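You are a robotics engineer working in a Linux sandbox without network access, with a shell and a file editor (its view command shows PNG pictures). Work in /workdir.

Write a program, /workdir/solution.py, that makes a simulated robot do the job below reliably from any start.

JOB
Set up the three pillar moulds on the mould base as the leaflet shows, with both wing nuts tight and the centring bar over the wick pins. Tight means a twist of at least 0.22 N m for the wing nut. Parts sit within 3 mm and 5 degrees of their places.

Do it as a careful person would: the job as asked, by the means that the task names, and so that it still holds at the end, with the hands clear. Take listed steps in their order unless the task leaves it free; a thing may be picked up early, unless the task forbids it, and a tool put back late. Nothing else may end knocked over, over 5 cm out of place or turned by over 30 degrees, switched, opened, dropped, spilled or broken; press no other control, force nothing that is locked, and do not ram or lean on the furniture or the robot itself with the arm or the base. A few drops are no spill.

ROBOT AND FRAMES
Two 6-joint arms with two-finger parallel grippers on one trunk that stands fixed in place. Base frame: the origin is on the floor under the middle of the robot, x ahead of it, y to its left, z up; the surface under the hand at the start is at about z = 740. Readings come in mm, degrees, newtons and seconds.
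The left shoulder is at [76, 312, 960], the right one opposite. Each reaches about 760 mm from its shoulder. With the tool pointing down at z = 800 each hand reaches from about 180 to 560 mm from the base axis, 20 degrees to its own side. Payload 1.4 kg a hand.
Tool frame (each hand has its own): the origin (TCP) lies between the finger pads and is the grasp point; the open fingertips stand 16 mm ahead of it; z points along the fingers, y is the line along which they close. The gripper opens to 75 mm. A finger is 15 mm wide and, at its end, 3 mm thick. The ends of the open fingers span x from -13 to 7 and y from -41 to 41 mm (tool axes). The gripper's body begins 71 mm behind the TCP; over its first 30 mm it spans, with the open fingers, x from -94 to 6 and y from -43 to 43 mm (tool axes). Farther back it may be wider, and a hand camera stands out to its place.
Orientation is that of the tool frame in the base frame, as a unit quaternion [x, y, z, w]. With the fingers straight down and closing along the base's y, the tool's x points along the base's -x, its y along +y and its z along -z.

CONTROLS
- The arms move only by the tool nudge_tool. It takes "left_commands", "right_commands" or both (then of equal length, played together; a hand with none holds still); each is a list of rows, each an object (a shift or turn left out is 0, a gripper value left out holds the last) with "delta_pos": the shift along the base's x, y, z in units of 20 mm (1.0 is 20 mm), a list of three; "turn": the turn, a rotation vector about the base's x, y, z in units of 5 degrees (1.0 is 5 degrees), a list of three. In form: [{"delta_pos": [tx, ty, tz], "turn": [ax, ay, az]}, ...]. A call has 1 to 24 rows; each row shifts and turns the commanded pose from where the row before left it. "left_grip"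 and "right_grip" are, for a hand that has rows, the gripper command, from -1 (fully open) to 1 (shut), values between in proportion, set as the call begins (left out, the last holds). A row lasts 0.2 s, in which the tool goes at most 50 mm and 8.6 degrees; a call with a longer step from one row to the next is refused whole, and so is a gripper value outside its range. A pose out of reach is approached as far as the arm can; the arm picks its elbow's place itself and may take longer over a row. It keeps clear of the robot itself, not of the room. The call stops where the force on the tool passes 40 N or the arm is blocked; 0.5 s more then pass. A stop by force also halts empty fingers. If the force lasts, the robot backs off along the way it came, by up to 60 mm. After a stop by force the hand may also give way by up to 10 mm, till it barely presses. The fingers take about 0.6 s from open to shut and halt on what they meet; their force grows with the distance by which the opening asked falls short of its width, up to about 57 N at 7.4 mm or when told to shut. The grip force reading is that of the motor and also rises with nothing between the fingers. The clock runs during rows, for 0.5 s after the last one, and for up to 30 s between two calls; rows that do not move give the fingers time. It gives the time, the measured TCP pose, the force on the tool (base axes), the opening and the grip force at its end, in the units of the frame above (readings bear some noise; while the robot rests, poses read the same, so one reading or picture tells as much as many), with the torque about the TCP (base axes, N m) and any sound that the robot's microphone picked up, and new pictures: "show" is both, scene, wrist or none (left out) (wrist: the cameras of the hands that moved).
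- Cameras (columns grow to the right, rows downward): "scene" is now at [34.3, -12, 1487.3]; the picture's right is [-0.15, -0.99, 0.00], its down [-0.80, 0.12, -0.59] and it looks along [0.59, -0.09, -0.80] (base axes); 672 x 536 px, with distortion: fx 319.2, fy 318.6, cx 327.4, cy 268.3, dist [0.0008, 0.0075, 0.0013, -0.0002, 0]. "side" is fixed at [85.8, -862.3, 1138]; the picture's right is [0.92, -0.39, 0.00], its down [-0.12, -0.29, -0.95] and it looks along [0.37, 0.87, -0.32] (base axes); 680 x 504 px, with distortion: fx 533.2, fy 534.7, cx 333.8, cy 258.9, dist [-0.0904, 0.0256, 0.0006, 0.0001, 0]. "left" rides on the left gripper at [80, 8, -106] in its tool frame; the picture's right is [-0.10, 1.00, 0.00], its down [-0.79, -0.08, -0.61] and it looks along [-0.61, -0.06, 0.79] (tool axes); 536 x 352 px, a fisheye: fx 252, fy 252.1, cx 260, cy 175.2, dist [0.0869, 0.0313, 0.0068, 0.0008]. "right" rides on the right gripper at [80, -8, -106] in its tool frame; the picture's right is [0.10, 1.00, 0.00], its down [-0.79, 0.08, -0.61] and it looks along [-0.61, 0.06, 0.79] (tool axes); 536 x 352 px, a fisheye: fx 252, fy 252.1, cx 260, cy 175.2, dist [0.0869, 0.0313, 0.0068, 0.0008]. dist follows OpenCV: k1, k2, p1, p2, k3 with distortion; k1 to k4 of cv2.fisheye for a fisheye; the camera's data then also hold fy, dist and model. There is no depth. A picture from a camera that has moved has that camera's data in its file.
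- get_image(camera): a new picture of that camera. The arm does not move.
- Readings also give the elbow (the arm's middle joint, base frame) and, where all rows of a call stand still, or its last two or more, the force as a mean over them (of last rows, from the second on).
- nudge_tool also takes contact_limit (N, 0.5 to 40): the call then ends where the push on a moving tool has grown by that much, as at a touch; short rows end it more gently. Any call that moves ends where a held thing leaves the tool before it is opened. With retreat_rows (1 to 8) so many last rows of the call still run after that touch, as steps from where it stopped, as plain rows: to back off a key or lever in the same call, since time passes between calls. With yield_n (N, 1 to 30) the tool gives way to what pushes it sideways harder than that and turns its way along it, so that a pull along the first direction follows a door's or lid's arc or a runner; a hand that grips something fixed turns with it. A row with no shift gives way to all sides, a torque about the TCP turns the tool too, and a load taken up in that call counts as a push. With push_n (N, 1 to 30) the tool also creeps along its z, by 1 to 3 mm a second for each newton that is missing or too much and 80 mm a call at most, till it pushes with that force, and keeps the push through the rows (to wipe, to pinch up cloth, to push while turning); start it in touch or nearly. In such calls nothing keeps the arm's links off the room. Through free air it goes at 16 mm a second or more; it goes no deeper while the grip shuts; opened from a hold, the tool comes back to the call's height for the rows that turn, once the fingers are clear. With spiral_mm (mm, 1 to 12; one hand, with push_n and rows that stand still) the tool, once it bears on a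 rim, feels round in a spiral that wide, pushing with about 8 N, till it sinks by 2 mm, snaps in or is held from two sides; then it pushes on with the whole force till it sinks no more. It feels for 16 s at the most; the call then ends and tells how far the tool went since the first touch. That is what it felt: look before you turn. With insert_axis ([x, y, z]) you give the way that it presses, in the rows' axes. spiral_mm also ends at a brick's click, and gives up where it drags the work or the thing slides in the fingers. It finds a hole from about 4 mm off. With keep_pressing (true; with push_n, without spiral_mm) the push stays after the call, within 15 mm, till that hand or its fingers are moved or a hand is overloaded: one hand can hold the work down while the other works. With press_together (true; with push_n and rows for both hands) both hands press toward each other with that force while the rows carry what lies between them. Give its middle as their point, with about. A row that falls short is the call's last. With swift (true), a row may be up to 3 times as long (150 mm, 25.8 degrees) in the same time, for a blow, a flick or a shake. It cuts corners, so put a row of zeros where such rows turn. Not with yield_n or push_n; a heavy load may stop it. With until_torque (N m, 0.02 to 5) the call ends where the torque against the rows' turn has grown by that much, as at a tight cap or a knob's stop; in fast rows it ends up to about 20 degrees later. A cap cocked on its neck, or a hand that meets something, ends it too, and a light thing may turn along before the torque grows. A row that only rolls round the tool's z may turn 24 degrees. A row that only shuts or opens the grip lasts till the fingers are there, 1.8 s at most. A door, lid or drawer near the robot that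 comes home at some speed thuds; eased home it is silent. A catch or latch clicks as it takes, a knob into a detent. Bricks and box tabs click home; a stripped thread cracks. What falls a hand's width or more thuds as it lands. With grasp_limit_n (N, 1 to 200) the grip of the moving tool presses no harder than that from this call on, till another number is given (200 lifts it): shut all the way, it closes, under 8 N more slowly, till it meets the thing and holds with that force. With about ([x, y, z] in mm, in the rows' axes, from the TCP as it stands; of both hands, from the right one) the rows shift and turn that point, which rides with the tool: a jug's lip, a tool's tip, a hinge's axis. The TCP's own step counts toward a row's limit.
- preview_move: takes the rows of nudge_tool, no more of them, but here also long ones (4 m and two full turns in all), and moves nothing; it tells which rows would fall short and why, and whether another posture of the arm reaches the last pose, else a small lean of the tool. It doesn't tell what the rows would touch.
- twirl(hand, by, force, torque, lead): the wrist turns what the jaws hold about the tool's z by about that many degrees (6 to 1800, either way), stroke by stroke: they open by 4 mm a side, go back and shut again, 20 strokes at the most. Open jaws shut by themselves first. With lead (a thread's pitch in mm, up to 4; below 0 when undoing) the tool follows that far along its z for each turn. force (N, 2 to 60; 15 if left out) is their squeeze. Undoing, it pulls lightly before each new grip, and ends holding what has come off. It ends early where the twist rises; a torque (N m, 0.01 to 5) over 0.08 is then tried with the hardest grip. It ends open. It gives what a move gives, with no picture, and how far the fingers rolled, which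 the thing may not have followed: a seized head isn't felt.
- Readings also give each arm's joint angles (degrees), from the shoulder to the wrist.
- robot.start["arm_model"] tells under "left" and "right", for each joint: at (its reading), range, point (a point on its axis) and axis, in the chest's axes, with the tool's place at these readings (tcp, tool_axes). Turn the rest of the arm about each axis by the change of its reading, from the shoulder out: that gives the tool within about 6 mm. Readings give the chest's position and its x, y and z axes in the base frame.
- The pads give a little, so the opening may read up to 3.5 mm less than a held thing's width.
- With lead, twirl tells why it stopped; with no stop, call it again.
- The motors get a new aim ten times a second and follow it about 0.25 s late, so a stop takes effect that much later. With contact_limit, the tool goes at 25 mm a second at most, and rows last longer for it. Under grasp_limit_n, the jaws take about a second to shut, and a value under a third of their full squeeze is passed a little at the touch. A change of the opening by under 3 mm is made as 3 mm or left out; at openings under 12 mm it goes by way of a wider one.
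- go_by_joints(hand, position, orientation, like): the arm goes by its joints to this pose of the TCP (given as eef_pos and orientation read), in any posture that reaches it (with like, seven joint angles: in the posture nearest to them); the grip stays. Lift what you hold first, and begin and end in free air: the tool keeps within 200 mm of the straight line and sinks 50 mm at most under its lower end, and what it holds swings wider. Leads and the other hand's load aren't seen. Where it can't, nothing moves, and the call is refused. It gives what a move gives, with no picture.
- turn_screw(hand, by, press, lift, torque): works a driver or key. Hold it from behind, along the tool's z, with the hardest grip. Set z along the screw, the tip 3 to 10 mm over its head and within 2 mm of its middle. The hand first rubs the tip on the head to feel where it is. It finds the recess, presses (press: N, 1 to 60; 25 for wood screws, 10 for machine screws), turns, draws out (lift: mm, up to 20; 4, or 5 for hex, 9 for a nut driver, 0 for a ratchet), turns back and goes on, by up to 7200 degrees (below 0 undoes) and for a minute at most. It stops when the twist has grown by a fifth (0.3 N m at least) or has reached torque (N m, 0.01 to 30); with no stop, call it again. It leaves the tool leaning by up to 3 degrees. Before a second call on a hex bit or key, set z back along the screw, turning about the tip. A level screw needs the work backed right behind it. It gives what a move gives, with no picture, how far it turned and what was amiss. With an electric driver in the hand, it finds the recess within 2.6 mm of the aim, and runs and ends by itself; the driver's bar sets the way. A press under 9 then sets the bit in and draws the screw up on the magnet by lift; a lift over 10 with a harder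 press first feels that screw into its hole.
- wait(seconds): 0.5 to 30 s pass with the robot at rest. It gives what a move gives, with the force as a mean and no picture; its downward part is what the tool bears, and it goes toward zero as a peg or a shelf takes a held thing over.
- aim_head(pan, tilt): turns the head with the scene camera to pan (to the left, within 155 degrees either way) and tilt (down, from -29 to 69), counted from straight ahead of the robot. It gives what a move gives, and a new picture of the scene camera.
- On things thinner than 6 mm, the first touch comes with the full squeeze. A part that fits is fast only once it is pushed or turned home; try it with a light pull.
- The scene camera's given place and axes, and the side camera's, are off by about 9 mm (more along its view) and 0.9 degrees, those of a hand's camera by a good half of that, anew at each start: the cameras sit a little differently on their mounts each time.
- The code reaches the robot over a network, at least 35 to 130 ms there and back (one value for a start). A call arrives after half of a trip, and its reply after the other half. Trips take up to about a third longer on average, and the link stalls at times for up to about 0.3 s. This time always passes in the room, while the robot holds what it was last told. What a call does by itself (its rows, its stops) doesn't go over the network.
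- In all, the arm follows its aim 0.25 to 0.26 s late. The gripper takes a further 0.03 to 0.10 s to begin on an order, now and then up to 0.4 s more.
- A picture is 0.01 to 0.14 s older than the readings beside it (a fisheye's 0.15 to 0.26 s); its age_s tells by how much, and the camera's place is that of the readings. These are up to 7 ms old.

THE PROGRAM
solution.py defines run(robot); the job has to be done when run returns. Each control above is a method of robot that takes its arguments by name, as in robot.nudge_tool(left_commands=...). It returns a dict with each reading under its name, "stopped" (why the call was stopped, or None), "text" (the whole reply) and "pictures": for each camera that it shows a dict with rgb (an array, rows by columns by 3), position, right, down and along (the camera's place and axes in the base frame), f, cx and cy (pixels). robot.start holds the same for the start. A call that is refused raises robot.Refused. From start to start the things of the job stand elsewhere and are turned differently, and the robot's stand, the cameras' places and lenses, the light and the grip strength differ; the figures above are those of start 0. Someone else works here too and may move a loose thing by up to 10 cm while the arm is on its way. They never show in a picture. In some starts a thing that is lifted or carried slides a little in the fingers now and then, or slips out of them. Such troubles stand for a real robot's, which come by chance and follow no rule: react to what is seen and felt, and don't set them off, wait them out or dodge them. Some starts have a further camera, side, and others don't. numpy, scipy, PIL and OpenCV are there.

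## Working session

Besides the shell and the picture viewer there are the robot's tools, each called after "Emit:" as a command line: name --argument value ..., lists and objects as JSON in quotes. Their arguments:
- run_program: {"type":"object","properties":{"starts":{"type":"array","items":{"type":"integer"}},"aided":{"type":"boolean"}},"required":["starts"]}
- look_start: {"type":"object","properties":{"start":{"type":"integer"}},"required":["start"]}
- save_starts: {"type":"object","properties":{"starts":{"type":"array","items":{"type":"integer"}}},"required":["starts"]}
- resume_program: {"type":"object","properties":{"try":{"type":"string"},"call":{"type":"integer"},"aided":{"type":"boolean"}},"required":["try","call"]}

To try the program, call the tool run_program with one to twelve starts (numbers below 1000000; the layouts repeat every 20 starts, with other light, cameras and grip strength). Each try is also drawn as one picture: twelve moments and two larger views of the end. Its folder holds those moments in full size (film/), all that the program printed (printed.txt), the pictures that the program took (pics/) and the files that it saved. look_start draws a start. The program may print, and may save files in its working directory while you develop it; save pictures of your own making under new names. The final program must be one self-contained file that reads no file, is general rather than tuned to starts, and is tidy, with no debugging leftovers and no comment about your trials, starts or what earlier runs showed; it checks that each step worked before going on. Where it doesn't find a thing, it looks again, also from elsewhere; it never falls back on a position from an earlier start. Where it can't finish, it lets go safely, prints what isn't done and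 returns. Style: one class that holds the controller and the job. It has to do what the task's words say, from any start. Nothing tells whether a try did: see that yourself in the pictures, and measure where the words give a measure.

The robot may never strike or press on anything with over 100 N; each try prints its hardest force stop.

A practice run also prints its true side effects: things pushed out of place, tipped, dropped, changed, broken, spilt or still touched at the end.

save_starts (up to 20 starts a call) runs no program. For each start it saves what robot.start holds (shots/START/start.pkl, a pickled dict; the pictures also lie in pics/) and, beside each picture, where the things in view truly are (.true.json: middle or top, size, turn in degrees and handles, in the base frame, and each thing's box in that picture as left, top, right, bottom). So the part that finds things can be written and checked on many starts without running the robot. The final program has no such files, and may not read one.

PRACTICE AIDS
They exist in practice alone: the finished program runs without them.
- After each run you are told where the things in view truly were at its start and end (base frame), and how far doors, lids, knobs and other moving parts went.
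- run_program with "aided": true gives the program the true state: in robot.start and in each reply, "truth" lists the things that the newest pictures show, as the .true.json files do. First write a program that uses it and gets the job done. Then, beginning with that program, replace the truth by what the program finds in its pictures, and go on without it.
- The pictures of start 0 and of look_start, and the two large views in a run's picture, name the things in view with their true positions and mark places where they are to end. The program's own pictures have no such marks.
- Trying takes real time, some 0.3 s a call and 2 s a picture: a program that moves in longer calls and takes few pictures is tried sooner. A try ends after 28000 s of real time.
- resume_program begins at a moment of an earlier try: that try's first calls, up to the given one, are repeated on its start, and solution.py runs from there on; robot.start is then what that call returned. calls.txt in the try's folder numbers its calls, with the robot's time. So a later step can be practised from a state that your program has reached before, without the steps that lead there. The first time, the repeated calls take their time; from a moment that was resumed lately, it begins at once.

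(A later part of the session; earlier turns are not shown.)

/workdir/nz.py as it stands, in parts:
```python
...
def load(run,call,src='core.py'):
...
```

```bash
cd /workdir && cat src/ctl.py
```

```text
from seek import *
#--
# The robot and its job

ERROR_SPREAD = np.array([[5, 5, 12, .8, .8, .8],  # the camera's mount
                         [.7, .7, .7, 2.5, 2, 2.5],  # the joints' zeros
                         [.1, .04, .04, .25, .3, .3],  # their sag
                         [8, 8, 3, .5, .4, .1]])  # the arm's foot
PLAY = np.array([.1, 0, 0, 0, 0, .07])
FRICTION = np.array([.11, .3, .18, .22, .22, .19])  # by how many degrees the joints lag
FINGER = np.array([(6.5, 17.5, -36), (6.5, 7.05, -11), (6.5, 2.2, 16), (6.5, 0, 16), (-7.6, 0, 16), (-20.8, 0, 0),
                   (-34.7, 0, -24)])
BACK = 45.  # how far behind a grasp the hand stops to look
TALL = BOARD + 80  # the top of a loose tube
TIGHT = .42  # N m as the wrist reads it, with room for its friction
ASIDE = np.array([(0, 0), (0, 0), (1.8, 0), (-1.8, 0), (0, 1.4), (0, -1.4), (3.4, 0), (-3.4, 0),
                  (2, 2), (-2, 2), (-2, -2), (2, -2)])  # where a part feels for its place
Setback = RuntimeError


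class Moulds:
    """The controller and the job. A step that fails raises a Setback, and is then begun again from a new look."""

    def __init__(self, robot):
        self.robot, self.now = robot, robot.start
        self.arms = self.left, self.right = [make_arm(robot.start, side) for side in ('left', 'right')]
        for arm, other in self.arms, self.arms[::-1]:
            arm.neighbour = np.array([other.points[0], put(forward(other, other.parked), -45 * X)])[:, :2]
            arm.cast = colour_cast(robot.start['pictures'][arm.side])
            arm.view = make_view(robot.start['pictures'][arm.side], arm.cast)
            arm.given = inv(reading(self.now, arm.side)) @ arm.view.T
            arm.q = np.array(self.now[arm.side + '_joint angles'])[JOINTS]
            arm.play, arm.lead = np.zeros((2, 6))
            arm.opening, arm.held, arm.sights, arm.marks = 75., None, [], []
            set_errors(arm, np.zeros((4, 6)))
        self.chance = np.random.default_rng(0)
        self.errors, self.floor, self.changed = np.zeros(60), TABLE, True
        self.slots = [-69.5, 0, 69.5]
        self.base, self.plate, self.bar = make_base(), make_plate(), make_bar()
        self.boards = [make_board('seal board', ((80, 106), (-95, 95), (9, 31))),
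                       make_board('clamp board', *[((x - 3.8, x + 3.8), (-106, 2), (9, 18)) for x in (-60.4, 60.4)])]
        self.seals = [make_seal(size) for size in SIZES]
        self.pins = [make_pin(size) for size in SIZES]
        self.tubes = [make_tube(size) for size in SIZES]
        self.nuts = [make_nut(x) for x in (-POST, POST)]
        self.parts = [*self.seals, *self.pins, *self.tubes, self.plate, *self.nuts, self.bar]
        self.landmarks = [self.base, *self.boards]
        self.furniture = [make_leaflet(), make_tray()]
        self.shelf = make_thing('shelf', None, [block((-900, -60), (350, 1200), (0, 800))])
        body = [make_thing('trunk', None, [block((-200, 150), (-500, 500), (800, 890))], T=frame())]
        body += [make_thing('shoulder', None, [drum(62, 890, 1010)], T=frame(arm.points[0] * [1, 1, 0]))
                 for arm in self.arms]
        self.things = [*self.landmarks, *self.parts, *self.furniture, self.shelf, *body]

    # Moving

    def call(self, name, **arguments):
        """Use a control and take on its readings; gives why it was stopped, if it was."""
        self.now = getattr(self.robot, name)(**arguments)
        for arm in self.arms:
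            q = np.array(self.now[arm.side + '_joint angles'])[JOINTS]
            arm.q, arm.play = q, np.clip(arm.play + arm.q - q, -PLAY, PLAY)
        return self.now['stopped'] or 'the pose is out of reach' * ('out of reach' in self.now['text'])

    def come_to_rest(self, arm):
        """Wait till the arm has stopped swinging."""
        for _ in range(20):
            before = reading(self.now, arm.side)
            self.call('wait', seconds=.5)
            if norm(gap(reading(self.now, arm.side), before)) < .6:
                break

    def pose(self, arm):
        """Where the tool truly is."""
        return carried(arm, arm.q, arm.play) @ inv(forward(arm, arm.q)) @ reading(self.now, arm.side)

    def steer(self, arm, postures, rest=2, **options):
        """Move the arm's aim through the postures; gives why it was stopped, if it was."""
        aims = [forward(arm, joints(arm, self.pose(arm)) + arm.lead)]
        for q in postures:
            aims += list(between(aims[-1], forward(arm, q), 49, 8.5))
        steps = [gap(B, A) for A, B in zip(aims, aims[1:])] + [np.zeros(6)] * rest
        arm.lead = np.zeros(6)
        for first in range(0, len(steps), 24):
            rows = [{'delta_pos': (d[:3] / 20).tolist(), 'turn': (d[3:] / 5).tolist()} for d in steps[first:first + 24]]
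            stopped = self.call('nudge_tool', **{arm.side + '_commands': rows}, **options)
            if stopped or (first + 24 >= len(steps) and arm.q[2] < 38):
                self.come_to_rest(arm)
            if arm.held:
                self.feel_hold(arm)
            if stopped:
                return stopped
        arm.lead = postures[-1] - joints(arm, self.pose(arm))

    def feel_hold(self, arm):
        """Notice a part that has left the fingers, and may then have dropped into its place, or has turned in them."""
        held, opening = arm.held, self.now[arm.side + '_opening']
        if opening < 1:
            home, arm.held = self.base.T @ held.part.home, None
            held.part.T = home if norm((self.pose(arm) @ held.T - home)[:2, 3]) < 50 else None
            raise Setback('it slipped out of the fingers')
        if opening < held.width - 3:
            held.width = opening
            raise Setback('it has turned in the fingers')

    def follow(self, arm, path, rest=2, touch=False, pace=2.5, **options):
        """Lead the tool through the poses, allowing for the lag that friction gives each joint.

        The elbow turns by pace degrees a row at most. A stretched arm swings, so it goes slower and in a move of its
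        own. With touch, the tool may bear on something and keeps its push."""
        q = joints(arm, np.r_[[self.pose(arm)], path])
        counts = abs(np.diff(q[:, 2])) / np.interp(q[1:, 2], [25, 60], [pace / 2, pace])
        q = np.concatenate([q[:1], *(np.linspace(a, b, int(n) + 2)[1:] for a, b, n in zip(q, q[1:], counts))])
        lags = [np.clip(arm.lead, -FRICTION, FRICTION)]
        for step in np.diff(q, axis=0):
            lags.append(np.clip(lags[-1] + 3 * step, -FRICTION, FRICTION))
        stretched = q[:-1, 2] < (46 if q[:, 2].min() < 36 and np.ptp(q[:, 2]) > 25 else 0)
        for leg in np.split((q + lags - lags[0] + arm.lead)[1:], 1 + np.flatnonzero(np.diff(stretched))):
            stopped = self.steer(arm, leg, rest, **options)
            short = norm((carried(arm, leg[-1]) - self.pose(arm))[:3, 3])
            if stopped and (options or 'force' in stopped or short > 25):
                break
            stopped = None
        if not touch:
            arm.lead = np.clip(arm.lead, -FRICTION, FRICTION)
            if stopped and not options:
                raise Setback(stopped)
        return stopped

    def bear(self, arm, T, point, force, shake=0., drift=0.):
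        """Aim at a pose so that the arm pushes there with a force, circling sideways so that nothing jams."""
        q = joints(arm, T)
        start, end = joints(arm, self.pose(arm)) + arm.lead, q + drift + strain(arm, q, put(T, point), force)
        way = np.array([(start + end) / 2, end])
        if shake:
            radius = np.array([.5, 1, 1, 1, 1, 1, 1, .8, .6, .3, 0])[:, None] * shake
            a = np.radians(np.arange(len(radius)) * 60)
            circle = joints(arm, frames(T[:3, 3] + radius * np.c_[np.cos(a), np.sin(a), 0 * a], T[:3, :3])) - q
            way = np.r_[way[:1], end + circle]
        return self.steer(arm, way, 1)

    def relax(self, arm):
        """Take the load off the arm where it stands."""
        self.bear(arm, self.pose(arm), np.zeros(3), np.zeros(3))

    def line(self, arm, T, step=8., **options):
        return self.follow(arm, between(self.pose(arm), T, step, step / 2), **options)

    def settle(self, arm, T, within=1., tries=4, point=(0, 0, 0)):
        """Go to a pose near by, and make up for the joints' softness till the tool's point is there."""
        for _ in range(tries):
            at = self.pose(arm)
            if norm((put(T, point) - put(at, point)) * [1, 1, .5]) < within and norm(gap(T, at)[3:]) < 1:
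                break
            self.line(arm, T)

    def back_off(self, arm, back=BACK):
        """Draw the hand back along its fingers, less far where the arm would come to its limits."""
        way = self.pose(arm) @ frames(np.outer(np.linspace(-back, -20, 6), Z), np.eye(3))
        self.line(arm, way[np.minimum(room(arm, joints(arm, way)), 0).argmax()], 10)

    def grip(self, arm, opening, force=200):
        """Set the fingers; gives the opening that they reach."""
        arm.opening = float(round(opening))
        order = {arm.side + '_commands': [{}], arm.side + '_grip': 1 - arm.opening / 37.5}
        self.call('nudge_tool', **order, grasp_limit_n=force)
        return self.now[arm.side + '_opening']

    def clearance(self, arm, poses, opening=None, skip=None, touch=False, floor=TABLE):
        """The least distance of the hand, and of what it holds, from the things around, for each pose."""
        balls = hand_balls(arm.opening if opening is None else opening)
        if touch:
            balls = balls - np.outer(np.interp(balls[:, 2], [-15, 5], [0, 4]), [0, 0, 0, 1])
        if arm.held:
            skip = arm.held.part
            edges = put(arm.held.T, np.concatenate([s.edges[::5, :3] for s in skip.shape if s.sign > 0]))
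            balls = np.r_[balls, np.insert(edges[::1 + len(edges) // 150], 3, 1, axis=1)]
        P = np.einsum('nij,mj->nmi', poses[:, :3, :3], balls[:, :3]) + poses[:, None, :3, 3]
        motor = [[*(arm.wrist + (arm.points[4] - arm.wrist) * k), 1] for k in (1, 1.7)]
        P = np.concatenate([P, (links(arm, inverse(arm, poses))[3] @ np.transpose(motor))[:, :3].swapaxes(1, 2)], 1)
        radius = np.r_[balls[:, 3], 40, 40]
        return np.minimum(self.least_gap(P, radius, skip), (P[..., 2] - radius).min(1) - np.maximum(floor, self.floor))

    def headroom(self, arm, poses, opening, skip):
        """The least distance from the tall loose parts of a hand that sinks under each pose as it moves off."""
        balls = hand_balls(opening)
        P = np.einsum('nij,mj->nmi', poses[:, :3, :3], balls[:, :3]) + poses[:, None, :3, 3] - 10 * Z
        tall = [p for p in self.tubes + self.pins
                if p.T is not None and not p.seated and p is not skip and abs(p.T[2, 2]) > .5]
        return np.min([np.full(len(P), 99.), *((distance(p, P) - balls[:, 3]).min(1) for p in tall)], 0)

    def least_gap(self, P, radius, skip):
        """The least distance from the things for each row of balls."""
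        least = (P[..., 2] - TABLE - radius).min(1)
        middle = P.mean(1)
        size = norm(P - middle[:, None], axis=2).max(1)
        for thing in self.things:
            if thing.T is not None and thing is not skip:
                near = distance(thing, middle) < size + np.minimum(least, 60) + np.max(radius)
                if near.any():
                    least[near] = np.minimum(least[near], (distance(thing, P[near]) - radius).min(1))
        return least

    def raised(self, arm, T, rise, least=2.):
        """The posture with the tool that much higher, drawn toward the shoulder as far as its reach needs."""
        inward = unit((arm.points[0] - T[:3, 3]) * [1, 1, 0])
        q = joints(arm, frames(T[:3, 3] + Z * rise + np.outer(np.arange(0, 200, 10), inward), T[:3, :3]))
        fine = np.flatnonzero(room(arm, q) > least)
        return q[fine[0]] if len(fine) else joints(arm, T)

    def travel(self, arm, T, margin=20.):
        """Go to a pose by the lowest way that keeps clear of the things."""
        best, ends = None, [(E, min(2, room(arm, joints(arm, E)) - .1)) for E in (self.pose(arm), T)]
        for height in (0, 830, 870, 910, 950, 990, 1030, 1070):
            tops = [self.raised(arm, E, max(0, height - E[2, 3]), least) for E, least in ends]
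            stations = [joints(arm, self.pose(arm)), *tops, joints(arm, T)]
            q = np.concatenate([np.linspace(a, b, 41) for a, b in zip(stations, stations[1:])])
            path = carried(arm, q)
            effort = np.maximum(norm(np.diff(path[:, :3, 3], axis=0), axis=1) / 38,
                                norm(turn_of(path[1:, :3, :3] @ path[:-1, :3, :3].swapaxes(1, 2)), axis=1) / 7)
            effort = np.r_[0, effort.cumsum()] + 1e-9 * np.arange(len(q))

            def sampled(n):
                return carried(arm, np.transpose([np.interp(np.linspace(0, effort[-1], n), effort, j) for j in q.T]))
            path = sampled(int(effort[-1] * 3) + 3)
            away = path[:, None, :3, 3] - path[[0, -1], :3, 3]
            free = self.clearance(arm, path, floor=np.where(norm(away[..., :2], axis=2).min(1) > 80, TALL - 15, TABLE))
            away = norm(away, axis=2) * .3
            spare = (free - np.minimum(margin, (free[[0, -1]] + away - 1).min(1))).min()
            if best is None or spare > best[0]:
                best = spare, sampled(int(effort[-1]) + 2)[1:]
            if spare >= 0:
                break
        return self.follow(arm, best[1], rest=3, pace=12)

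    def park(self, arm):
        self.travel(arm, carried(arm, arm.parked))

    def make_way(self, arm):
        """Get the other arm out of this one's way."""
        other = self.left if arm is self.right else self.right
        if abs(other.q[1:5] - FOLDED).max() > 10:
            self.park(other)
        return arm

    def nearest(self, point):
        """The arm that is nearest to a point, with the other out of its way."""
        return self.make_way(min(self.arms, key=lambda arm: norm(arm.points[0] - point)))

    def fold(self, arm):
        """Draw the hand in toward its shoulder, so that it swings clear of the furniture at the side."""
        self.follow(arm, carried(arm, np.linspace(arm.q, [arm.q[0], *FOLDED, arm.q[5]], 7)[1:]), rest=0, pace=12)

    # Seeing

    def around(self, thing, T, skip=()):
        """The shapes and poses of the things that may hide a part of this one at T."""
        return [(t.shape, t.T) for t in self.things if t is not thing and t.T is not None and t.shape
                and all(t is not s for s in skip) and distance(t, T[None, :3, 3])[0] < (150 if thing.grasps else 240)]

    def refit(self, thing, views, reach, doubt, slack=.01, mates=(), **tries):
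        """Find a thing near its pose; mates are things that are fixed to it."""
        others, mates = self.around(thing, thing.T, mates), [(t.shape, inv(thing.T) @ t.T) for t in mates]
        T = slide(views, thing.shape, thing.T, reach, others, mates, **tries)
        fits = [fit(views, thing.shape, S, doubt, others, prior=thing.T, slack=slack, mates=mates)
                for S in (T, thing.T)]
        return max(fits, key=lambda f: f.score - .004 * ((gap(f.T, thing.T) / doubt) ** 2).sum())

    def blind(self, arm):
        """The part of the hand's picture that the hand itself may fill."""
        hand = np.zeros(arm.view.size[::-1], np.uint8)
        finger = np.r_[FINGER, [(-70, 0, -40), (6.5, 0, -71), (6.5, 32, -60)]] + Y * self.now[arm.side + '_opening'] / 2
        body = [(x, y, z) for x in (-94, 10) for y in (-75, 0, 75) for z in (-58, -110)]
        for points in (finger, finger * [1, -1, 1], body):
            cv2.fillConvexPoly(hand, cv2.convexHull(lens(arm.view, put(inv(arm.mount), points)).astype(np.int32)), 1)
        return cv2.dilate(hand, np.ones((9, 9)))

    def snap(self, arm):
        """A picture of the hand's camera."""
        self.come_to_rest(arm)
        v = make_view(self.robot.get_image(camera=arm.side)['pictures'][arm.side], arm.cast)
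        v.T = self.pose(arm) @ arm.mount
        if arm.held:
            arm.held.part.T = self.pose(arm) @ arm.held.T
        dark = (v.smooth.max(2) < .55 * v.level) & (np.ptp(v.smooth, axis=2) < .12 * v.level)
        hand = cv2.morphologyEx(self.blind(arm) & dark, cv2.MORPH_OPEN, np.ones((3, 3)))
        v.free = 1 - cv2.dilate(hand, np.ones((7, 7)))
        return v

    def look(self, arm, at, trust=12):
        """A picture of a place; the base or the board next to it shows where the hand is, better than the joints do.

        If they differ by more than trust (mm), it is the landmark that has moved."""
        arm.foot = arm.stand
        v = self.snap(arm)
        mark = min(self.landmarks, key=lambda t: distance(t, at[None])[0])
        riders = [p for p in self.parts if p.T is not None
                  and (p.seated if mark is self.base else distance(mark, p.T[None, :3, 3])[0] < 10)]
        mates = [p for p in riders if p.seated and p.kind in ('seal', 'plate')]

        def shift(found):
            d = gap(found.T, mark.T) * [1, 1, 0, 0, 0, 1]
            return d, norm(d * [1, 1, 0, 0, 0, 3])
        found = self.refit(mark, [v], 9, [2, 2, 2, .4, .4, .4], mates=mates)
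        lost = found.score < .5 and found.seen > 400
        if lost or shift(found)[1] > trust:
            loose = self.refit(mark, [v], 75 if lost else 15, [40, 40, 2, .4, .4, 15], mates=mates,
                               turns=range(-20, 21, 5) if lost else (-3, 0, 3), level=True)
            d, size = shift(loose)
            if size > trust and loose.seen > 400 and loose.score > max(.55, found.score + (.1 if size > 15 else -.02)):
                found, motion = loose, moved(mark.T, d) @ inv(mark.T)
                for thing in mark, *riders:
                    thing.T = motion @ thing.T
                if arm.held and mark is self.base:
                    raise Setback('the base has moved')
        v.placed = found.score > .45
        if v.placed:
            arm.foot = mark.T @ inv(found.T) @ arm.foot
        v.T = self.pose(arm) @ arm.mount
        return v

    def vantages(self, arm, target, ranges, margin):
        """Tool poses that look at a point, the most upright first."""
        azimuth = angle(Z, X, target - arm.points[0])
        side, tilt, roll, stand = spread(range(-75, 76, 25), range(0, 61, 15), range(-135, 136, 45), ranges)
        R = pointing(azimuth + side, tilt, roll)
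        poses = frames(target - R[:, :, 2] * stand[:, None], R)[np.argsort(tilt + abs(roll) + abs(side), kind='stable')]
        poses = poses[(room(arm, joints(arm, poses)) > 6) & (poses[:, :3, :3] @ arm.mount[:3, 3] @ Z > 20)]
        return poses[self.clearance(arm, poses) > margin]

    def outlooks(self, arm, middle, count):
        """High tool poses that together show all the table around a point from several sides."""
        poses = np.concatenate([self.vantages(arm, middle + 90 * d, (230, 290), 40) for d in ring(1, 0, n=4)])
        eyes = poses @ arm.mount
        x, y = spread(*[np.arange(-240, 241, 40)] * 2)
        ground = np.c_[x, y, 0 * x] + middle
        C = np.einsum('nmi,nij->nmj', ground - eyes[:, None, :3, 3], eyes[:, :3, :3])
        worth = sample(np.pad(1 - self.blind(arm)[1:-1, 1:-1], 1), lens(arm.view, C)) * np.minimum(
            350 * (eyes[:, 2, 3:] - TABLE) / (C * C).sum(2), 1)
        need, chosen = np.exp(-(x * x + y * y) / 300 ** 2), []
        for _ in range(count):
            chosen.append((worth @ need).argmax())
            need *= 1 - .6 * worth[chosen[-1]]
            worth *= np.minimum(norm(eyes[:, :3, 3] - eyes[chosen[-1], :3, 3], axis=1, keepdims=True) / 120, 1)
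        return poses[sorted(chosen, key=lambda i: joints(arm, poses[i])[5])]

    def adjust(self, guesses):
        """Fit the arms' errors and the landmarks' places to all sights of them and of the fingers."""
        def misses(x):
            places = x[48:].reshape(3, 4)
            for mark, guess, d in zip(self.landmarks, guesses, places):
                mark.T = moved(guess, np.r_[d[:3], 0, 0, d[3]])
            shared = places.mean(0) * [1, 1, 0, 0]
            out = [shared / 20, ((places - shared) / [10, 10, .3, 4]).ravel()]
            for arm, errors in zip(self.arms, x[:48].reshape(2, 4, 6)):
                set_errors(arm, errors)
                out.append((errors / ERROR_SPREAD).ravel())
                if arm.sights:
                    sights = [(s.q, s.play, s.rest, s.T, s.weight, s.mark.T) for s in arm.sights]
                    q, play, rest, seen, weight, known = map(np.array, zip(*sights))
                    miss = gap(carried(arm, q, play) @ rest @ arm.mount @ seen, known)
                    out.append((weight @ miss[..., None]).ravel())
                for m in arm.marks:
                    out.append(((lens(m.view, put(inv(arm.mount), m.P)) - m.uv) * m.normal).sum(1) * m.weight)
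            return np.concatenate(out)
        self.errors = least_squares(misses, self.errors, loss='soft_l1', f_scale=2, max_nfev=7).x
        return misses(self.errors)

    def sight(self, arm, s, reach):
        """Note where a shot shows its landmark, and which way round the base fits it better."""
        v, shape = s.view, s.mark.shape
        v.T = carried(arm, s.q, s.play) @ s.rest @ arm.mount
        T = slide([v], shape, s.mark.T, reach, turns=(-4, 0, 4))
        depths = [slide([v], shape, frame((T - v.T)[:3, 3] * nearer) @ T, 9, turns=(-2, 0, 2))
                  for nearer in (-.06, -.03, .03)]

        def best(guesses):
            return best_of(fit([v], shape, T, [20] * 3 + [5] * 3, reaches=(6, 5, 3, 2, 2)) for T in guesses)
        found, s.reversed = best([s.mark.T, T, *depths]), 0.
        if s.mark is self.base:
            other = best([found.T @ ROUND[12]])
            other.T, s.reversed = other.T @ ROUND[12], other.score - found.score
            found = other if s.reversed > 0 else found
        if found.score > .5 and found.seen > 500:
            doubt = 4 * np.linalg.inv(found.info) + np.diag([.4, .4, .4, .12, .12, .15]) ** 2
            s.T, s.weight = inv(v.T) @ found.T, np.linalg.cholesky(np.linalg.inv(doubt)).T
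            arm.sights.append(s)

    def mark_fingers(self, arm, v, opening, reach):
        """Where the view shows the edges of the fingers."""
        points = FINGER + Y * (opening / 2 + .5)
        P, along = np.concatenate([
            [np.linspace(a, b, 2 * n + 1)[1::2], np.tile(unit(b - a), (n, 1))]
            for i, n in ((0, 14), (1, 10), (2, 3), (4, 9), (5, 10))
            for a, b in (points[i:i + 2], points[i:i + 2] * [1, -1, 1])], 1)
        uv = lens(v, put(inv(arm.mount), P))
        normal = unit((lens(v, put(inv(arm.mount), P + along / 10)) - uv)[:, ::-1] * [1, -1])
        edges = Bag(uv=uv, normal=normal, line=np.zeros(len(P), bool), channels=np.array([CHANNELS[None]]))
        offset, weight = match(v, edges, reach)
        return Bag(view=v, P=P, uv=uv + normal * offset[:, None], normal=normal, weight=weight * 2 / reach)

    def round_trip(self, arm):
        """Tool poses that look at the base in postures as unlike each other as can be."""
        far = norm(self.base.T[:2, 3] - arm.points[0, :2]) > 600
        poses = self.vantages(arm, self.base.T[:3, 3] + 40 * Z, (130, 170, 220) if far else (100, 130, 170), 40)
        q = joints(arm, poses) * [2, .5, .5, 1, 1.5, .6]
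        chosen = [0]
        while len(chosen) < min(10, len(q)):
            chosen.append(norm(q[:, None] - q[chosen], axis=2).min(1).argmax())
        return poses[[0] + sorted(chosen[1:], key=lambda i: q[i, 5])]

    def calibrate(self):
        """Look at the boards and the base from many postures, and learn how the arms and cameras truly sit."""
        self.floor, guesses = TALL, [mark.T for mark in self.landmarks]
        rigid = [(thing, thing.T) for thing in (*self.furniture, *self.pins) if thing.T is not None]
        for arm, board in zip(self.arms, self.boards):
            shots = []
            for mark in board, self.base:
                for T in self.outlooks(arm, board.T[:3, 3], 5) if mark is board else self.round_trip(arm):
                    self.travel(arm, T, 35)
                    shots.append(Bag(view=self.snap(arm), mark=mark, q=arm.q, play=arm.play,
                                     rest=inv(forward(arm, arm.q)) @ reading(self.now, arm.side)))
                    self.sight(arm, shots[-1], 60 if len(arm.sights) < 2 else 36)
                    self.adjust(guesses)
                    for thing, first in rigid:
                        thing.T = frame(self.errors[48:].reshape(3, 4)[:, :3].mean(0)) @ first
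            arm.sights = []
            for shot in shots:
                self.sight(arm, shot, 12)
            fingers = make_view({**self.robot.start['pictures'][arm.side],
                                 'rgb': np.percentile([s.view.rgb for s in shots], 75, axis=0).astype(np.uint8)})
            for reach in (10, 6, 4, 2, 2):
                arm.marks = [self.mark_fingers(arm, fingers, 75, reach)]
                self.adjust(guesses)
            for shot in shots:
                del shot.view
            self.park(arm)
            if len(arm.sights) < 7:
                raise Setback(f'the {arm.side} camera does not make out the base and its board')
        if sum(s.reversed for arm in self.arms for s in arm.sights) > 0:
            self.base.T = self.base.T @ ROUND[12]
        self.slots.sort(reverse=bool(self.base.T[1, 0] > 0))
```

```bash
cd /workdir && sed -n 220,275p src/job.py
```

```text
        """Let go of the held part and draw the hand back."""
        held, arm.held = arm.held, None
        held.part.T = self.pose(arm) @ held.T
        opening = max(held.width, held.grasp.width - 1) + (7 if held.part.kind == 'plate' else 11)
        self.grip(arm, np.clip(opening, 14, 75))
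        self.back_off(arm, back)

    def lower(self, arm, T, end=-1.):
        """Lower the held part toward a pose till it is there or bears on something."""
        stalls = 0
        while self.height(arm, T) > end and stalls < 2:
            before = self.height(arm, T)
            self.line(arm, frame(Z * min(before - 3.5, before * .4)) @ T @ inv(arm.held.T), 3, touch=True)
            stalls = stalls + 1 if before - self.height(arm, T) < 1 else 0

    def press(self, arm, T, force, shake):
        """Push the held part down toward a pose with a growing force."""
        held, drift = arm.held, np.zeros(6)
        miss = gap(self.pose(arm) @ held.T, T)
        for push in [*np.arange(4, force, 3), force, force]:
            before, goal = miss[2], frame(Z * miss[2]) @ T @ inv(held.T)
            drift += .5 * (joints(arm, goal) - joints(arm, self.pose(arm))) * (push > 4)
            stopped = self.bear(arm, goal, held.T[:3, 3], -push * Z, shake, drift)
            miss = gap(self.pose(arm) @ held.T, T)
            home = miss[2] < 1.5 and before - miss[2] < 1.2 and push > .7 * force
            if home or stopped or miss[2] < -6 or norm(miss[:2]) > 6:
                break
        self.relax(arm)

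    def set_down(self, arm, T):
        """Put the held part down; one that leans is only skimmed onto its edge, from which it tips upright."""
        self.travel(arm, frame(25 * Z) @ T @ inv(arm.held.T))
        self.check_hold(arm, self.look(arm, T[:3, 3]))
        if .7 < T[2, 2] < .93:
            self.hover(arm, frame(14 * T[:3, 2] * [1, 1, 0]) @ T, 6)
            self.line(arm, T @ inv(arm.held.T), 3, touch=True)
        else:
            self.lower(arm, T, -4)
            self.relax(arm)
        self.release(arm)

    def plain_spot(self, arm, T):
        """A pose near T in which the camera sees the held part's foot against the bare table."""
        shifts = [s * r + Z * h for h in (10, 50) for r in (50, 80, 110) for s in ring(1, 0, n=12)]
        poses = frames(T[:3, 3] + shifts, T[:3, :3])
        poses = poses[(room(arm, joints(arm, poses)) > 2) & (self.clearance(arm, poses) > 15)]
        if not len(poses):
            return T
        feet, eyes = (poses @ arm.held.T)[:, :3, 3], (poses @ arm.mount)[:, :3, 3]
        ground = feet + (feet - eyes) * ((TABLE - feet[:, 2]) / (feet - eyes)[:, 2])[:, None]
        behind = np.linspace(feet, ground, 8, axis=1)
        known = [t for t in self.things if t.T is not None and t is not arm.held.part]
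        free = np.min([distance(t, behind).min(1) for t in known], 0)
        return poses[np.argmax(np.minimum(free, 35) - norm(poses[:, :3, 3] - T[:3, 3], axis=1) / 20)]

    def hover(self, arm, T, height):
```

```bash
cd /workdir && cat nz.py && cat pw.py && ls runs/057_start523 && python - <<'E'
from nz import *
for c in (81,82,84,85,86):
    r=load('057_start523',c)
    print(c, type(r))
    try:
        print({k:(v if k!='pictures' else None) for k,v in r.items() if k in('text',)})
    except Exception as e: print(r)
E
```

```text
import sys,pickle,numpy as np,importlib.util
np.set_printoptions(precision=1,suppress=True,linewidth=220)
def load(run,call,src='core.py'):
    spec=importlib.util.spec_from_file_location('S',src); S=importlib.util.module_from_spec(spec); spec.loader.exec_module(S)
    st=pickle.load(open(f'runs/{run}/start.pkl','rb'))
    for p in st['pictures'].values(): p['rgb']=np.full((352,536,3),100,np.uint8)
    m=S.Moulds(S.Bag(start=st)); s=pickle.load(open(f'runs/{run}/state{call}.pkl','rb'))
    m.errors,m.changed,m.slots=s['errors'],s['changed'],s['slots']
    for t,d in zip(m.things,s['things']): vars(t).update(d)
    for a,d in zip(m.arms,s['arms']): vars(a).update(d)
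    return S,m
if __name__=='__main__':
    S,m=load('051_start317',993); nut=m.nuts[1]
    for z in 857,853,849:
        T=S.frame([*nut.T[:2,3],z]); print('z',z)
        for arm in m.arms:
            sw=m.sweeps(arm,nut,T); print(arm.side,sw.max(1))
    T=S.frame([*nut.T[:2,3],851])
    for arm in m.arms:
        way=S.screwed(T[:3,3],np.arange(0,360,10))[:,None]@T@np.array([g.T for g in nut.grasps[:12]])
        q,back=S.joints(arm,np.array([way,way@S.frame(-25*S.Z)]))
        cl=m.clearance(arm,way.reshape(-1,4,4),50,nut).reshape(36,12)
        for k in range(12):
            print(arm.side,k,'%3d'%round(np.degrees(np.arccos(-nut.grasps[k].T[2,2]))),' '.join('  R' if S.room(arm,q[i,k])<2 or S.room(arm,back[i,k])<0 else '  c' if cl[i,k]<.5 else '%3d'%min(q[i,k,2],back[i,k,2]+4) for i in range(36)))
# pw.py run cols size picnum... (file numbers; a-b for ranges)
import sys,glob,os,cv2,numpy as np
run=sys.argv[1]; num=lambda f:int(os.path.basename(f).split('_')[0])
fs=sorted(glob.glob(f'runs/{run}/pics/*.png'),key=num); cols,size=int(sys.argv[2]),int(sys.argv[3]); ims=[]
for a in sys.argv[4:]:
    lo,hi=(map(int,a.split('-')) if '-' in a else (int(a),int(a)))
    for f in fs:
        if lo<=num(f)<=hi:
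            im=cv2.resize(cv2.imread(f),(size,int(size*352/536)),interpolation=cv2.INTER_CUBIC); cv2.putText(im,os.path.basename(f)[:-4],(5,18),0,.6,(0,255,255),1); ims.append(im)
while len(ims)%cols: ims.append(ims[0]*0)
cv2.imwrite('v/a.png',np.vstack([np.hstack(ims[i:i+cols]) for i in range(0,len(ims),cols)]))
calls.txt
film
film.png
pics
printed.txt
solution.pyTraceback (most recent call last):
  File "<stdin>", line 3, in <module>
  File "/workdir/nz.py", line 5, in load
    st=pickle.load(open(f'runs/{run}/start.pkl','rb'))
                   ~~~~^^^^^^^^^^^^^^^^^^^^^^^^^^^^^^
FileNotFoundError: [Errno 2] No such file or directory: 'runs/057_start523/start.pkl'
```

```bash
cd /workdir && cat src/kin.py; cat runs/057_start514/printed.txt; cat runs/057_start512/printed.txt
```

```text
from vis import *
#--
# The arms

JOINTS = [0, 1, 3, 4, 5, 6]  # the six of the seven readings that move
STIFFNESS = np.radians([80, 80, 80, 10, 10, 10]) * 1000  # N mm a degree
SAG = np.array([0, .03, .03, .3, .75, .5])  # degrees a N m
FOLDED = [-28, 123, 82, 90]  # the four middle joints of a parked arm


def reading(reply, side):
    """The pose of a tool as the motors read it."""
    return frame(reply[side + '_eef_pos'], Rotation.from_quat(reply[side + '_orientation']).as_matrix())


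def make_arm(start, side):
    """An arm's axes and limits in the base frame."""
    model = start['arm_model'][side]
    chest = frame(start['chest position'], np.array(start['chest axes']).T)
    arm = Bag(side=side, at=np.array(model['at'])[JOINTS], limits=np.array(model['range'])[JOINTS],
              points=put(chest, model['point'])[JOINTS], axes=unit(model['axis'])[JOINTS] @ chest[:3, :3].T,
              home=chest @ frame(model['tcp'], Rotation.from_matrix(np.array(model['tool_axes']).T).as_matrix()))
    arm.wrist = arm.points[5] + arm.axes[5] * ((arm.points[4] - arm.points[5]) @ arm.axes[5])
    arm.parked = np.array([0 if side == 'left' else -60, *FOLDED, 0.])
    return arm


def links(arm, q):
    """How far each of the six links has moved from its place in the arm's model; q may be an array of postures."""
    q = np.asarray(q, float)
    out = np.zeros((6,) + q.shape[:-1] + (4, 4))
    out[..., 3, 3] = 1
    for i, (point, axis) in enumerate(zip(arm.points, arm.axes)):
        R = spin(axis, q[..., i] - arm.at[i])
        out[i, ..., :3, :3], out[i, ..., :3, 3] = R, point - R @ point
        if i:
            out[i] = out[i - 1] @ out[i]
    return out


def forward(arm, q):
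    """The pose of the tool as the motors read it in these postures."""
    return links(arm, q)[5] @ arm.home


def inverse(arm, T):
    """The elbow-up joint angles for one or many tool poses; the elbow is straight where the arm is too short."""
    up, pitch, _, _, swing, roll = arm.axes
    foot, shoulder, elbow, forearm = arm.points[:4]

    def apply(R, v):
        return (R @ v[..., None])[..., 0]
    G = T @ inv(arm.home)
    wrist = G[..., :3, :3] @ arm.wrist + G[..., :3, 3] - foot
    outward = np.cross(up, pitch) * np.sign(np.cross(up, pitch) @ (arm.wrist - foot))
    q1 = angle(up, outward, wrist)
    R = spin(up, -q1) @ G[..., :3, :3]
    lean = angle(pitch, roll, R @ roll)
    R = spin(pitch, -lean) @ R
    q5 = angle(swing, roll, R @ roll)
    q6 = angle(roll, swing, spin(swing, -q5) @ R @ swing)
    span = apply(spin(up, -q1), wrist) + foot - spin(pitch, lean) @ (arm.wrist - forearm) - shoulder
    upper, lower = elbow - shoulder, forearm - elbow
    a, b = norm(upper), norm(lower)
    cos = ((span * span).sum(-1) - a * a - b * b) / (2 * a * b)
    bend = angle(pitch, upper, lower)
    q3 = np.sign(bend) * np.degrees(np.arccos(np.clip(cos, -1, 1))) - bend
    q2 = angle(pitch, upper + spin(pitch, q3) @ lower, span)
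    middle = arm.limits.mean(1)
    return middle + wrap(arm.at + np.stack([q1, q2, q3, lean - q2 - q3, q5, q6], -1) - middle)


def gravity(arm, q):
    """The torque (N m) of the arm's own weight at each joint."""
    L = links(arm, q)
    p = arm.points
    masses = [(1, .6, (p[1] + p[2]) / 2), (1, .7, p[2]), (2, .5, (p[2] + p[3]) / 2), (2, .4, p[3]), (3, .4, p[4]),
              (4, .4, p[5]), (5, .7, put(arm.home, [-35, 0, -85]))]
    torque = np.zeros(np.shape(q))
    for i in range(1, 6):
        lever = sum(kg * (L[k] @ [*at, 1] - L[i] @ [*p[i], 1]) for k, kg, at in masses if k >= i)[..., :3]
        torque[..., i] = (cross(lever, -.0098 * Z) * (L[i][..., :3, :3] @ arm.axes[i])).sum(-1)
    return torque


def strain(arm, q, point, force):
    """How far the joints' aims must lie beyond the joints for the arm to push on a point with a force."""
    L = links(arm, q)
    levers = point - np.einsum('nij,nj->ni', L[:, :3], np.c_[arm.points, np.ones(6)])
    return (np.cross(levers, force) * np.einsum('nij,nj->ni', L[:, :3, :3], arm.axes)).sum(1) / STIFFNESS


def set_errors(arm, errors):
    """Take on the errors of the camera's mount, the joints' zeros, their sag and the arm's foot."""
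    mount, arm.offset, sag, foot = errors
    arm.mount = arm.given @ frame(mount[:3], turn(mount[3:]))
    arm.sag = SAG + sag
    arm.foot = arm.stand = frame(arm.points[0] + foot[:3], turn(foot[3:] - .9 * Y)) @ frame(-arm.points[0])


def carried(arm, q, play=0):
    """Where the tool truly is at these joint readings."""
    return arm.foot @ forward(arm, q + play + arm.offset + arm.sag * gravity(arm, q))


def joints(arm, T):
    """The joint readings at which the tool truly is at these poses."""
    q = inverse(arm, inv(arm.foot) @ T)
    return q - arm.offset - arm.sag * gravity(arm, q)


def between(A, B, step=30., degrees=6.):
    """Poses on the straight way from A to B, without A."""
    d = gap(B, A)
    n = int(max(norm(d[:3]) / step, norm(d[3:]) / degrees)) + 1
    return np.array([moved(A, d * (i + 1) / n) for i in range(n)])


def pointing(azimuth, tilt=0., roll=0.):
    """Tool axes that point down, leaning toward the azimuth by tilt and rolled about the tool's own z."""
    return spin(Z, azimuth) @ spin(Y, 180 - np.asarray(tilt, float)) @ spin(Z, roll)


def room(arm, q):
    """How many degrees the postures keep from the joints' limits, from a stretched elbow and from the other arm."""
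    limits = arm.limits + [[0, 0], [0, 0], [26, -18], [0, 0], [15, -15], [0, 0]]
    apart = norm(forward(arm, q)[..., None, :2, 3] - arm.neighbour, axis=-1)
    return np.concatenate([q - limits[:, 0], limits[:, 1] - q, (apart - 200) / 4], -1).min(-1)


@lru_cache
def hand_balls(opening):
    """Balls (x, y, z, radius) in the tool frame that fill the hand, the more amply the farther from its tips."""
    balls = []
    for z in (14.5, 11, 7, 2, -4, -11, -19, -28, -38, -48):
        r = np.interp(z, [-48, -36, -11, 16], [12.5, 9, 3.8, 1.4])
        back = np.interp(z, [-45, -38, -24, 0, 16], [-97, -70, -42, -21, -7.6])
        for x in np.linspace(back + r, 6.5 - r, int((6.5 - back) / max(1.8 * r, 4)) + 1):
            balls += [(x, side * (opening / 2 + r), z, r) for side in (-1, 1)]
    balls += [(x, y, -60, 15) for x in (-82, -58, -33, -8) for y in (-32, -11, 11, 32)]
    balls += [(x, y, -84, 15) for x in (-82, -45, -8) for y in (-30, 0, 30)]
    balls += [(-44, 0, z, 32) for z in (-110, -140, -170)] + [(85, 0, -117, 26), (50, 0, -120, 14), (15, 0, -120, 16)]
    balls = np.array(balls, float)
    balls[:, 3] += .03 * (14.5 - balls[:, 2])
    return balls


def distance(thing, P):
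    """Signed distance of points from a thing's blocks (middle, half sizes, whether round about z)."""
    Q = (P - thing.T[:3, 3]) @ (thing.T[:3, :3] @ thing.slope)
    least = np.full(Q.shape[:-1], 1e3)
    for block in thing.blocks:
        d = abs(Q - block[:3])
        if block[6]:
            d[..., 0], d[..., 1] = np.hypot(d[..., 0], d[..., 1]), -1e3
        d -= block[3:6]
        least = np.minimum(least, norm(np.maximum(d, 0), axis=-1) + np.minimum(d.max(-1), 0))
    return least
small seal: things are not where they were
large wick pin: things are not where they were
large tube: it does not go into its place
large tube: it does not go into its place
large tube: it does not sit in its place
large tube: it is not where it was
large tube: it slipped out of the fingers
Cannot go on: the large tube is nowhere to be seen
Not done: large tube not in place, medium tube not in place, small tube not in place, clamp plate not in place, wing nut not in place, wing nut not in place, centring bar not in place, wing nut not tight, wing nut not tight
small tube: it does not sit in its place
small tube: things are not where they were
small tube: it does not sit in its place
small tube: things are not where they were
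centring bar: it is not where it was
centring bar: things are not where they were
The moulds are set up.
```

View /workdir/runs/057_start514/film.png

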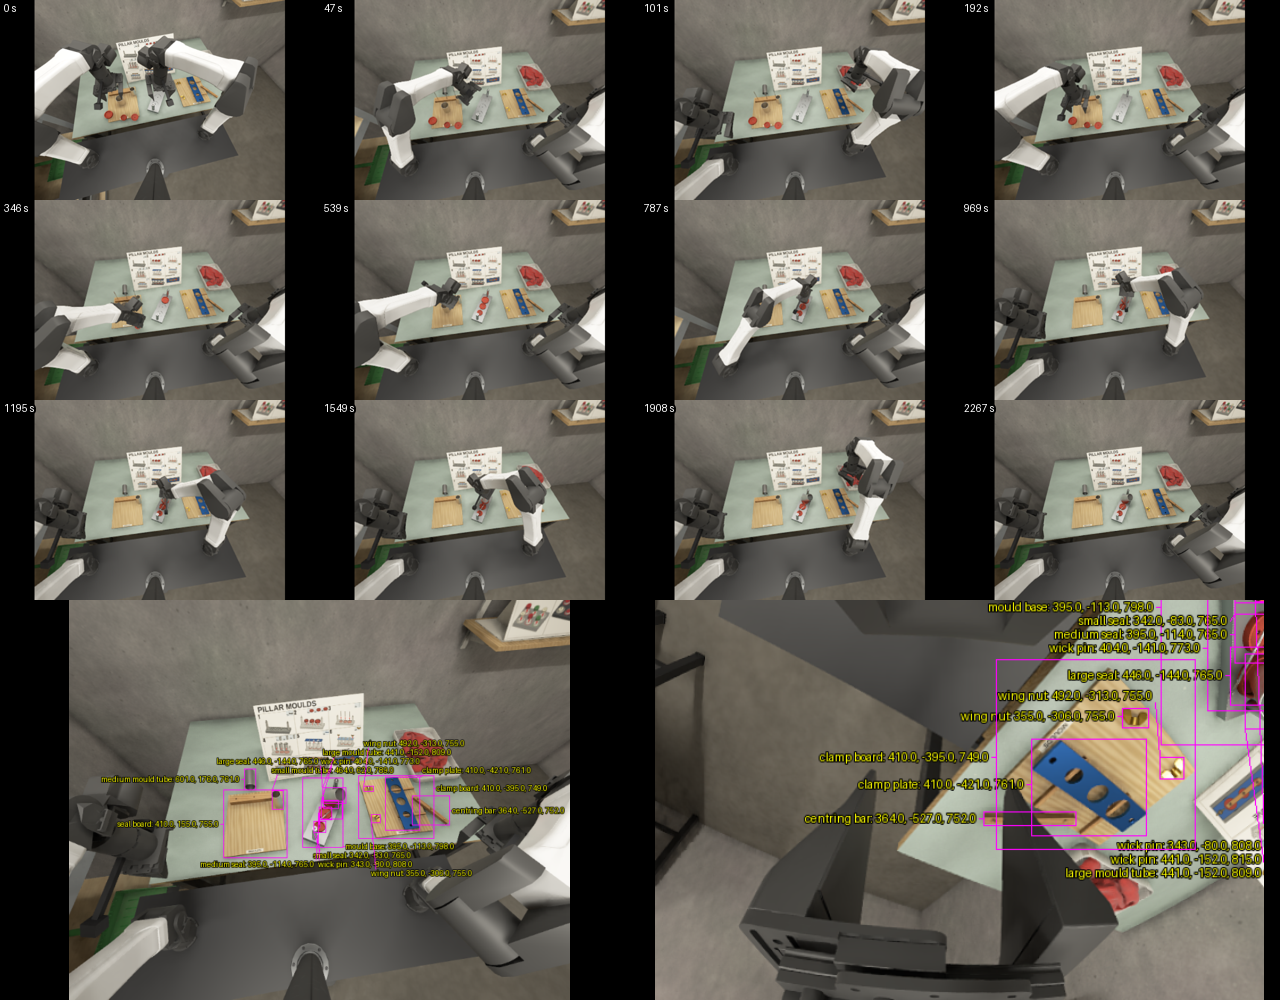

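```bash
cd /workdir && ls runs/057_start514/pics/*.png | sed 's/.*\///; s/.png//' | sort -n | tr '\n' ' '; echo; ls runs/057_start512/pics/*.png | sed 's/.*\///; s/.png//' | sort -n | tr '\n' ' '; cat runs/057_start514/pics/000_left.json | head -50
```

```text
000_left 000_right 000_scene 000_side 005_scene 009_left 013_left 016_left 020_left 023_left 028_left 032_left 035_left 039_left 043_left 047_left 050_left 054_left 057_left 061_left 068_right 072_right 075_right 079_right 082_right 086_right 090_right 093_right 097_right 101_right 104_right 108_right 112_right 115_right 119_right 124_left 127_left 130_left 134_left 137_left 142_right 145_right 148_right 152_right 155_right 160_left 163_left 169_left 185_left 191_left 204_left 209_left 212_left 215_left 221_left 234_left 240_left 251_left 255_left 258_left 261_left 264_left 268_left 271_left 274_left 278_left 283_right 286_right 289_right 292_right 295_right 300_left 303_left 307_left 322_left 327_left 339_left 343_left 346_left 349_left 352_left 356_left 359_left 362_left 365_left 369_right 373_right 376_right 379_right 382_right 386_left 389_left 394_left 405_left 410_left 416_left 433_left 438_left 441_left 444_left 449_left 459_left 468_left 474_left 491_left 497_left 519_left 530_left 540_left 544_left 547_left 550_left 554_left 566_left 570_left 576_left 593_left 598_left 601_left 604_left 610_right 623_right 630_right 641_right 647_right 658_right 665_right 676_right 682_right 690_right 696_right 707_right 713_right 724_right 728_right 739_right 744_right 756_right 762_right 773_right 779_right 790_right 797_right 808_right 813_right 824_right 831_right 844_left 847_left 853_right 867_right 873_right 884_right 888_right 899_right 905_right 916_right 920_right 931_right 936_right 946_right 952_right 963_right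 969_right 978_right 982_right 993_right 998_right 1009_right 1013_right 1022_right 1028_right 1039_right 1046_right 1057_right 1064_right 1076_left 1079_left 1083_left 1094_left 1105_left 1108_left 1113_right 1124_right 1129_right 1139_right 1145_right 1157_right 1162_right 1174_right 1178_right 1191_right 1195_right 1207_right 1211_right 1214_right 1218_right 1222_right 1225_right 1228_right 1233_left 1243_left 1252_left 1255_left 1258_left 1261_left 1264_left 1268_right 1272_right 1275_right 1278_right 1281_right 1285_left 1288_left 1291_left 1294_left 1297_left 1302_right 1305_right 1308_right 1311_right 1314_right 1318_right 1321_right 1324_right 1327_right 1330_right 1335_left 1338_left 1341_left 1344_left 1347_left 1351_right 1354_right 1357_right 1360_right 1363_right 1367_right 1370_right 1373_right 1376_right 1379_right 1384_left 1387_left 1390_left 1393_left 1396_left 1401_right 1404_right 1407_right 1410_right 1413_right 1417_right 1420_right 1423_right 1426_right 1429_right 
000_left 000_right 000_scene 000_side 005_scene 009_left 012_left 016_left 020_left 024_left 028_left 032_left 036_left 039_left 043_left 046_left 050_left 054_left 057_left 061_left 067_right 070_right 074_right 077_right 081_right 085_right 089_right 092_right 096_right 099_right 103_right 106_right 110_right 113_right 117_right 122_left 126_left 129_left 132_left 136_left 141_right 144_right 147_right 151_right 154_right 159_left 162_left 167_left 184_left 190_left 205_left 209_left 212_left 216_left 222_right 235_right 241_right 254_right 259_right 263_left 266_left 272_left 287_left 292_left 304_left 310_left 326_left 330_left 333_left 336_left 341_left 351_left 358_left 366_left 382_left 386_left 389_left 392_left 396_left 408_left 415_left 419_left 436_left 442_left 458_left 462_left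 465_left 469_left 473_left 481_left 488_left 495_left 508_left 516_left 525_left 535_left 548_left 557_left 566_left 576_left 587_left 597_left 604_left 608_left 611_left 614_left 621_right 635_right 641_right 651_right 655_right 660_left 663_left 667_left 676_left 689_right 692_right 696_right 710_right 716_right 728_right 732_right 736_left 739_left 745_right 757_right 764_right 774_right 782_right 791_right 801_right 812_right 816_right 819_right 822_right 826_left 829_left 832_left 835_left 838_left 842_right 845_right 849_right 852_right 855_right 859_right 863_right 868_right 879_right 892_right 895_right 899_right 911_right 917_right 929_right 938_right 942_right 945_right 948_right 952_left 955_left 958_left 961_left 964_left 968_right 971_right 975_right 978_right 981_right 985_right 988_right 991_right 994_right 997_right 1000_right 1003_right 1007_right 1019_right 1031_right 1034_right 1038_right 1052_right 1058_right 1068_right 1072_right 1075_right 1078_right 1083_right 1097_right 1100_right 1113_right 1117_right 1120_right 1124_right 1128_right 1137_right 1148_right 1151_right 1156_right 1168_right 1178_right 1182_right 1186_right 1200_right 1206_right 1222_right 1226_right 1229_right 1233_right 1245_right 1256_right 1259_right 1263_right 1272_right 1282_right 1285_right 1289_right 1304_right 1308_right 1324_right 1327_right 1339_right 1353_right 1367_right 1382_right 1396_right 1408_right 1422_right 1437_right 1449_right 1463_right 1482_right 1498_right 1512_right 1527_right 1542_right 1558_right 1573_right 1587_right 1600_right 1614_right 1629_right 1641_right 1657_right 1672_right 1687_right 1702_right 1717_right 1732_right 1748_right 1763_right 1778_right 1797_right 1800_right 1804_right 1807_right 1810_right 1814_left 1817_left 1820_left 1824_left 1827_left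 1832_right 1835_right 1838_right 1841_right 1844_right 1847_right 1850_right 1854_right 1864_right 1867_right 1889_right 1894_right 1897_right 1901_right 1918_right 1921_right 1926_right 1946_right 1949_right {"position": [223.6, 147.9, 1119.0], "right": [0.0998, 0.995, 0.0051], "down": [0.7852, -0.082, 0.6137], "along": [0.6111, -0.0573, -0.7895], "f": 252.0, "cx": 260.0, "cy": 175.2, "fy": 252.1, "dist": [0.0869, 0.0313, 0.0068, 0.0008], "model": "fisheye", "age_s": 0.166}
```

```bash
cd /workdir && python pw.py 057_start514 3 536 394-416 433 459-497 519-540
```

```text
(no output)
```

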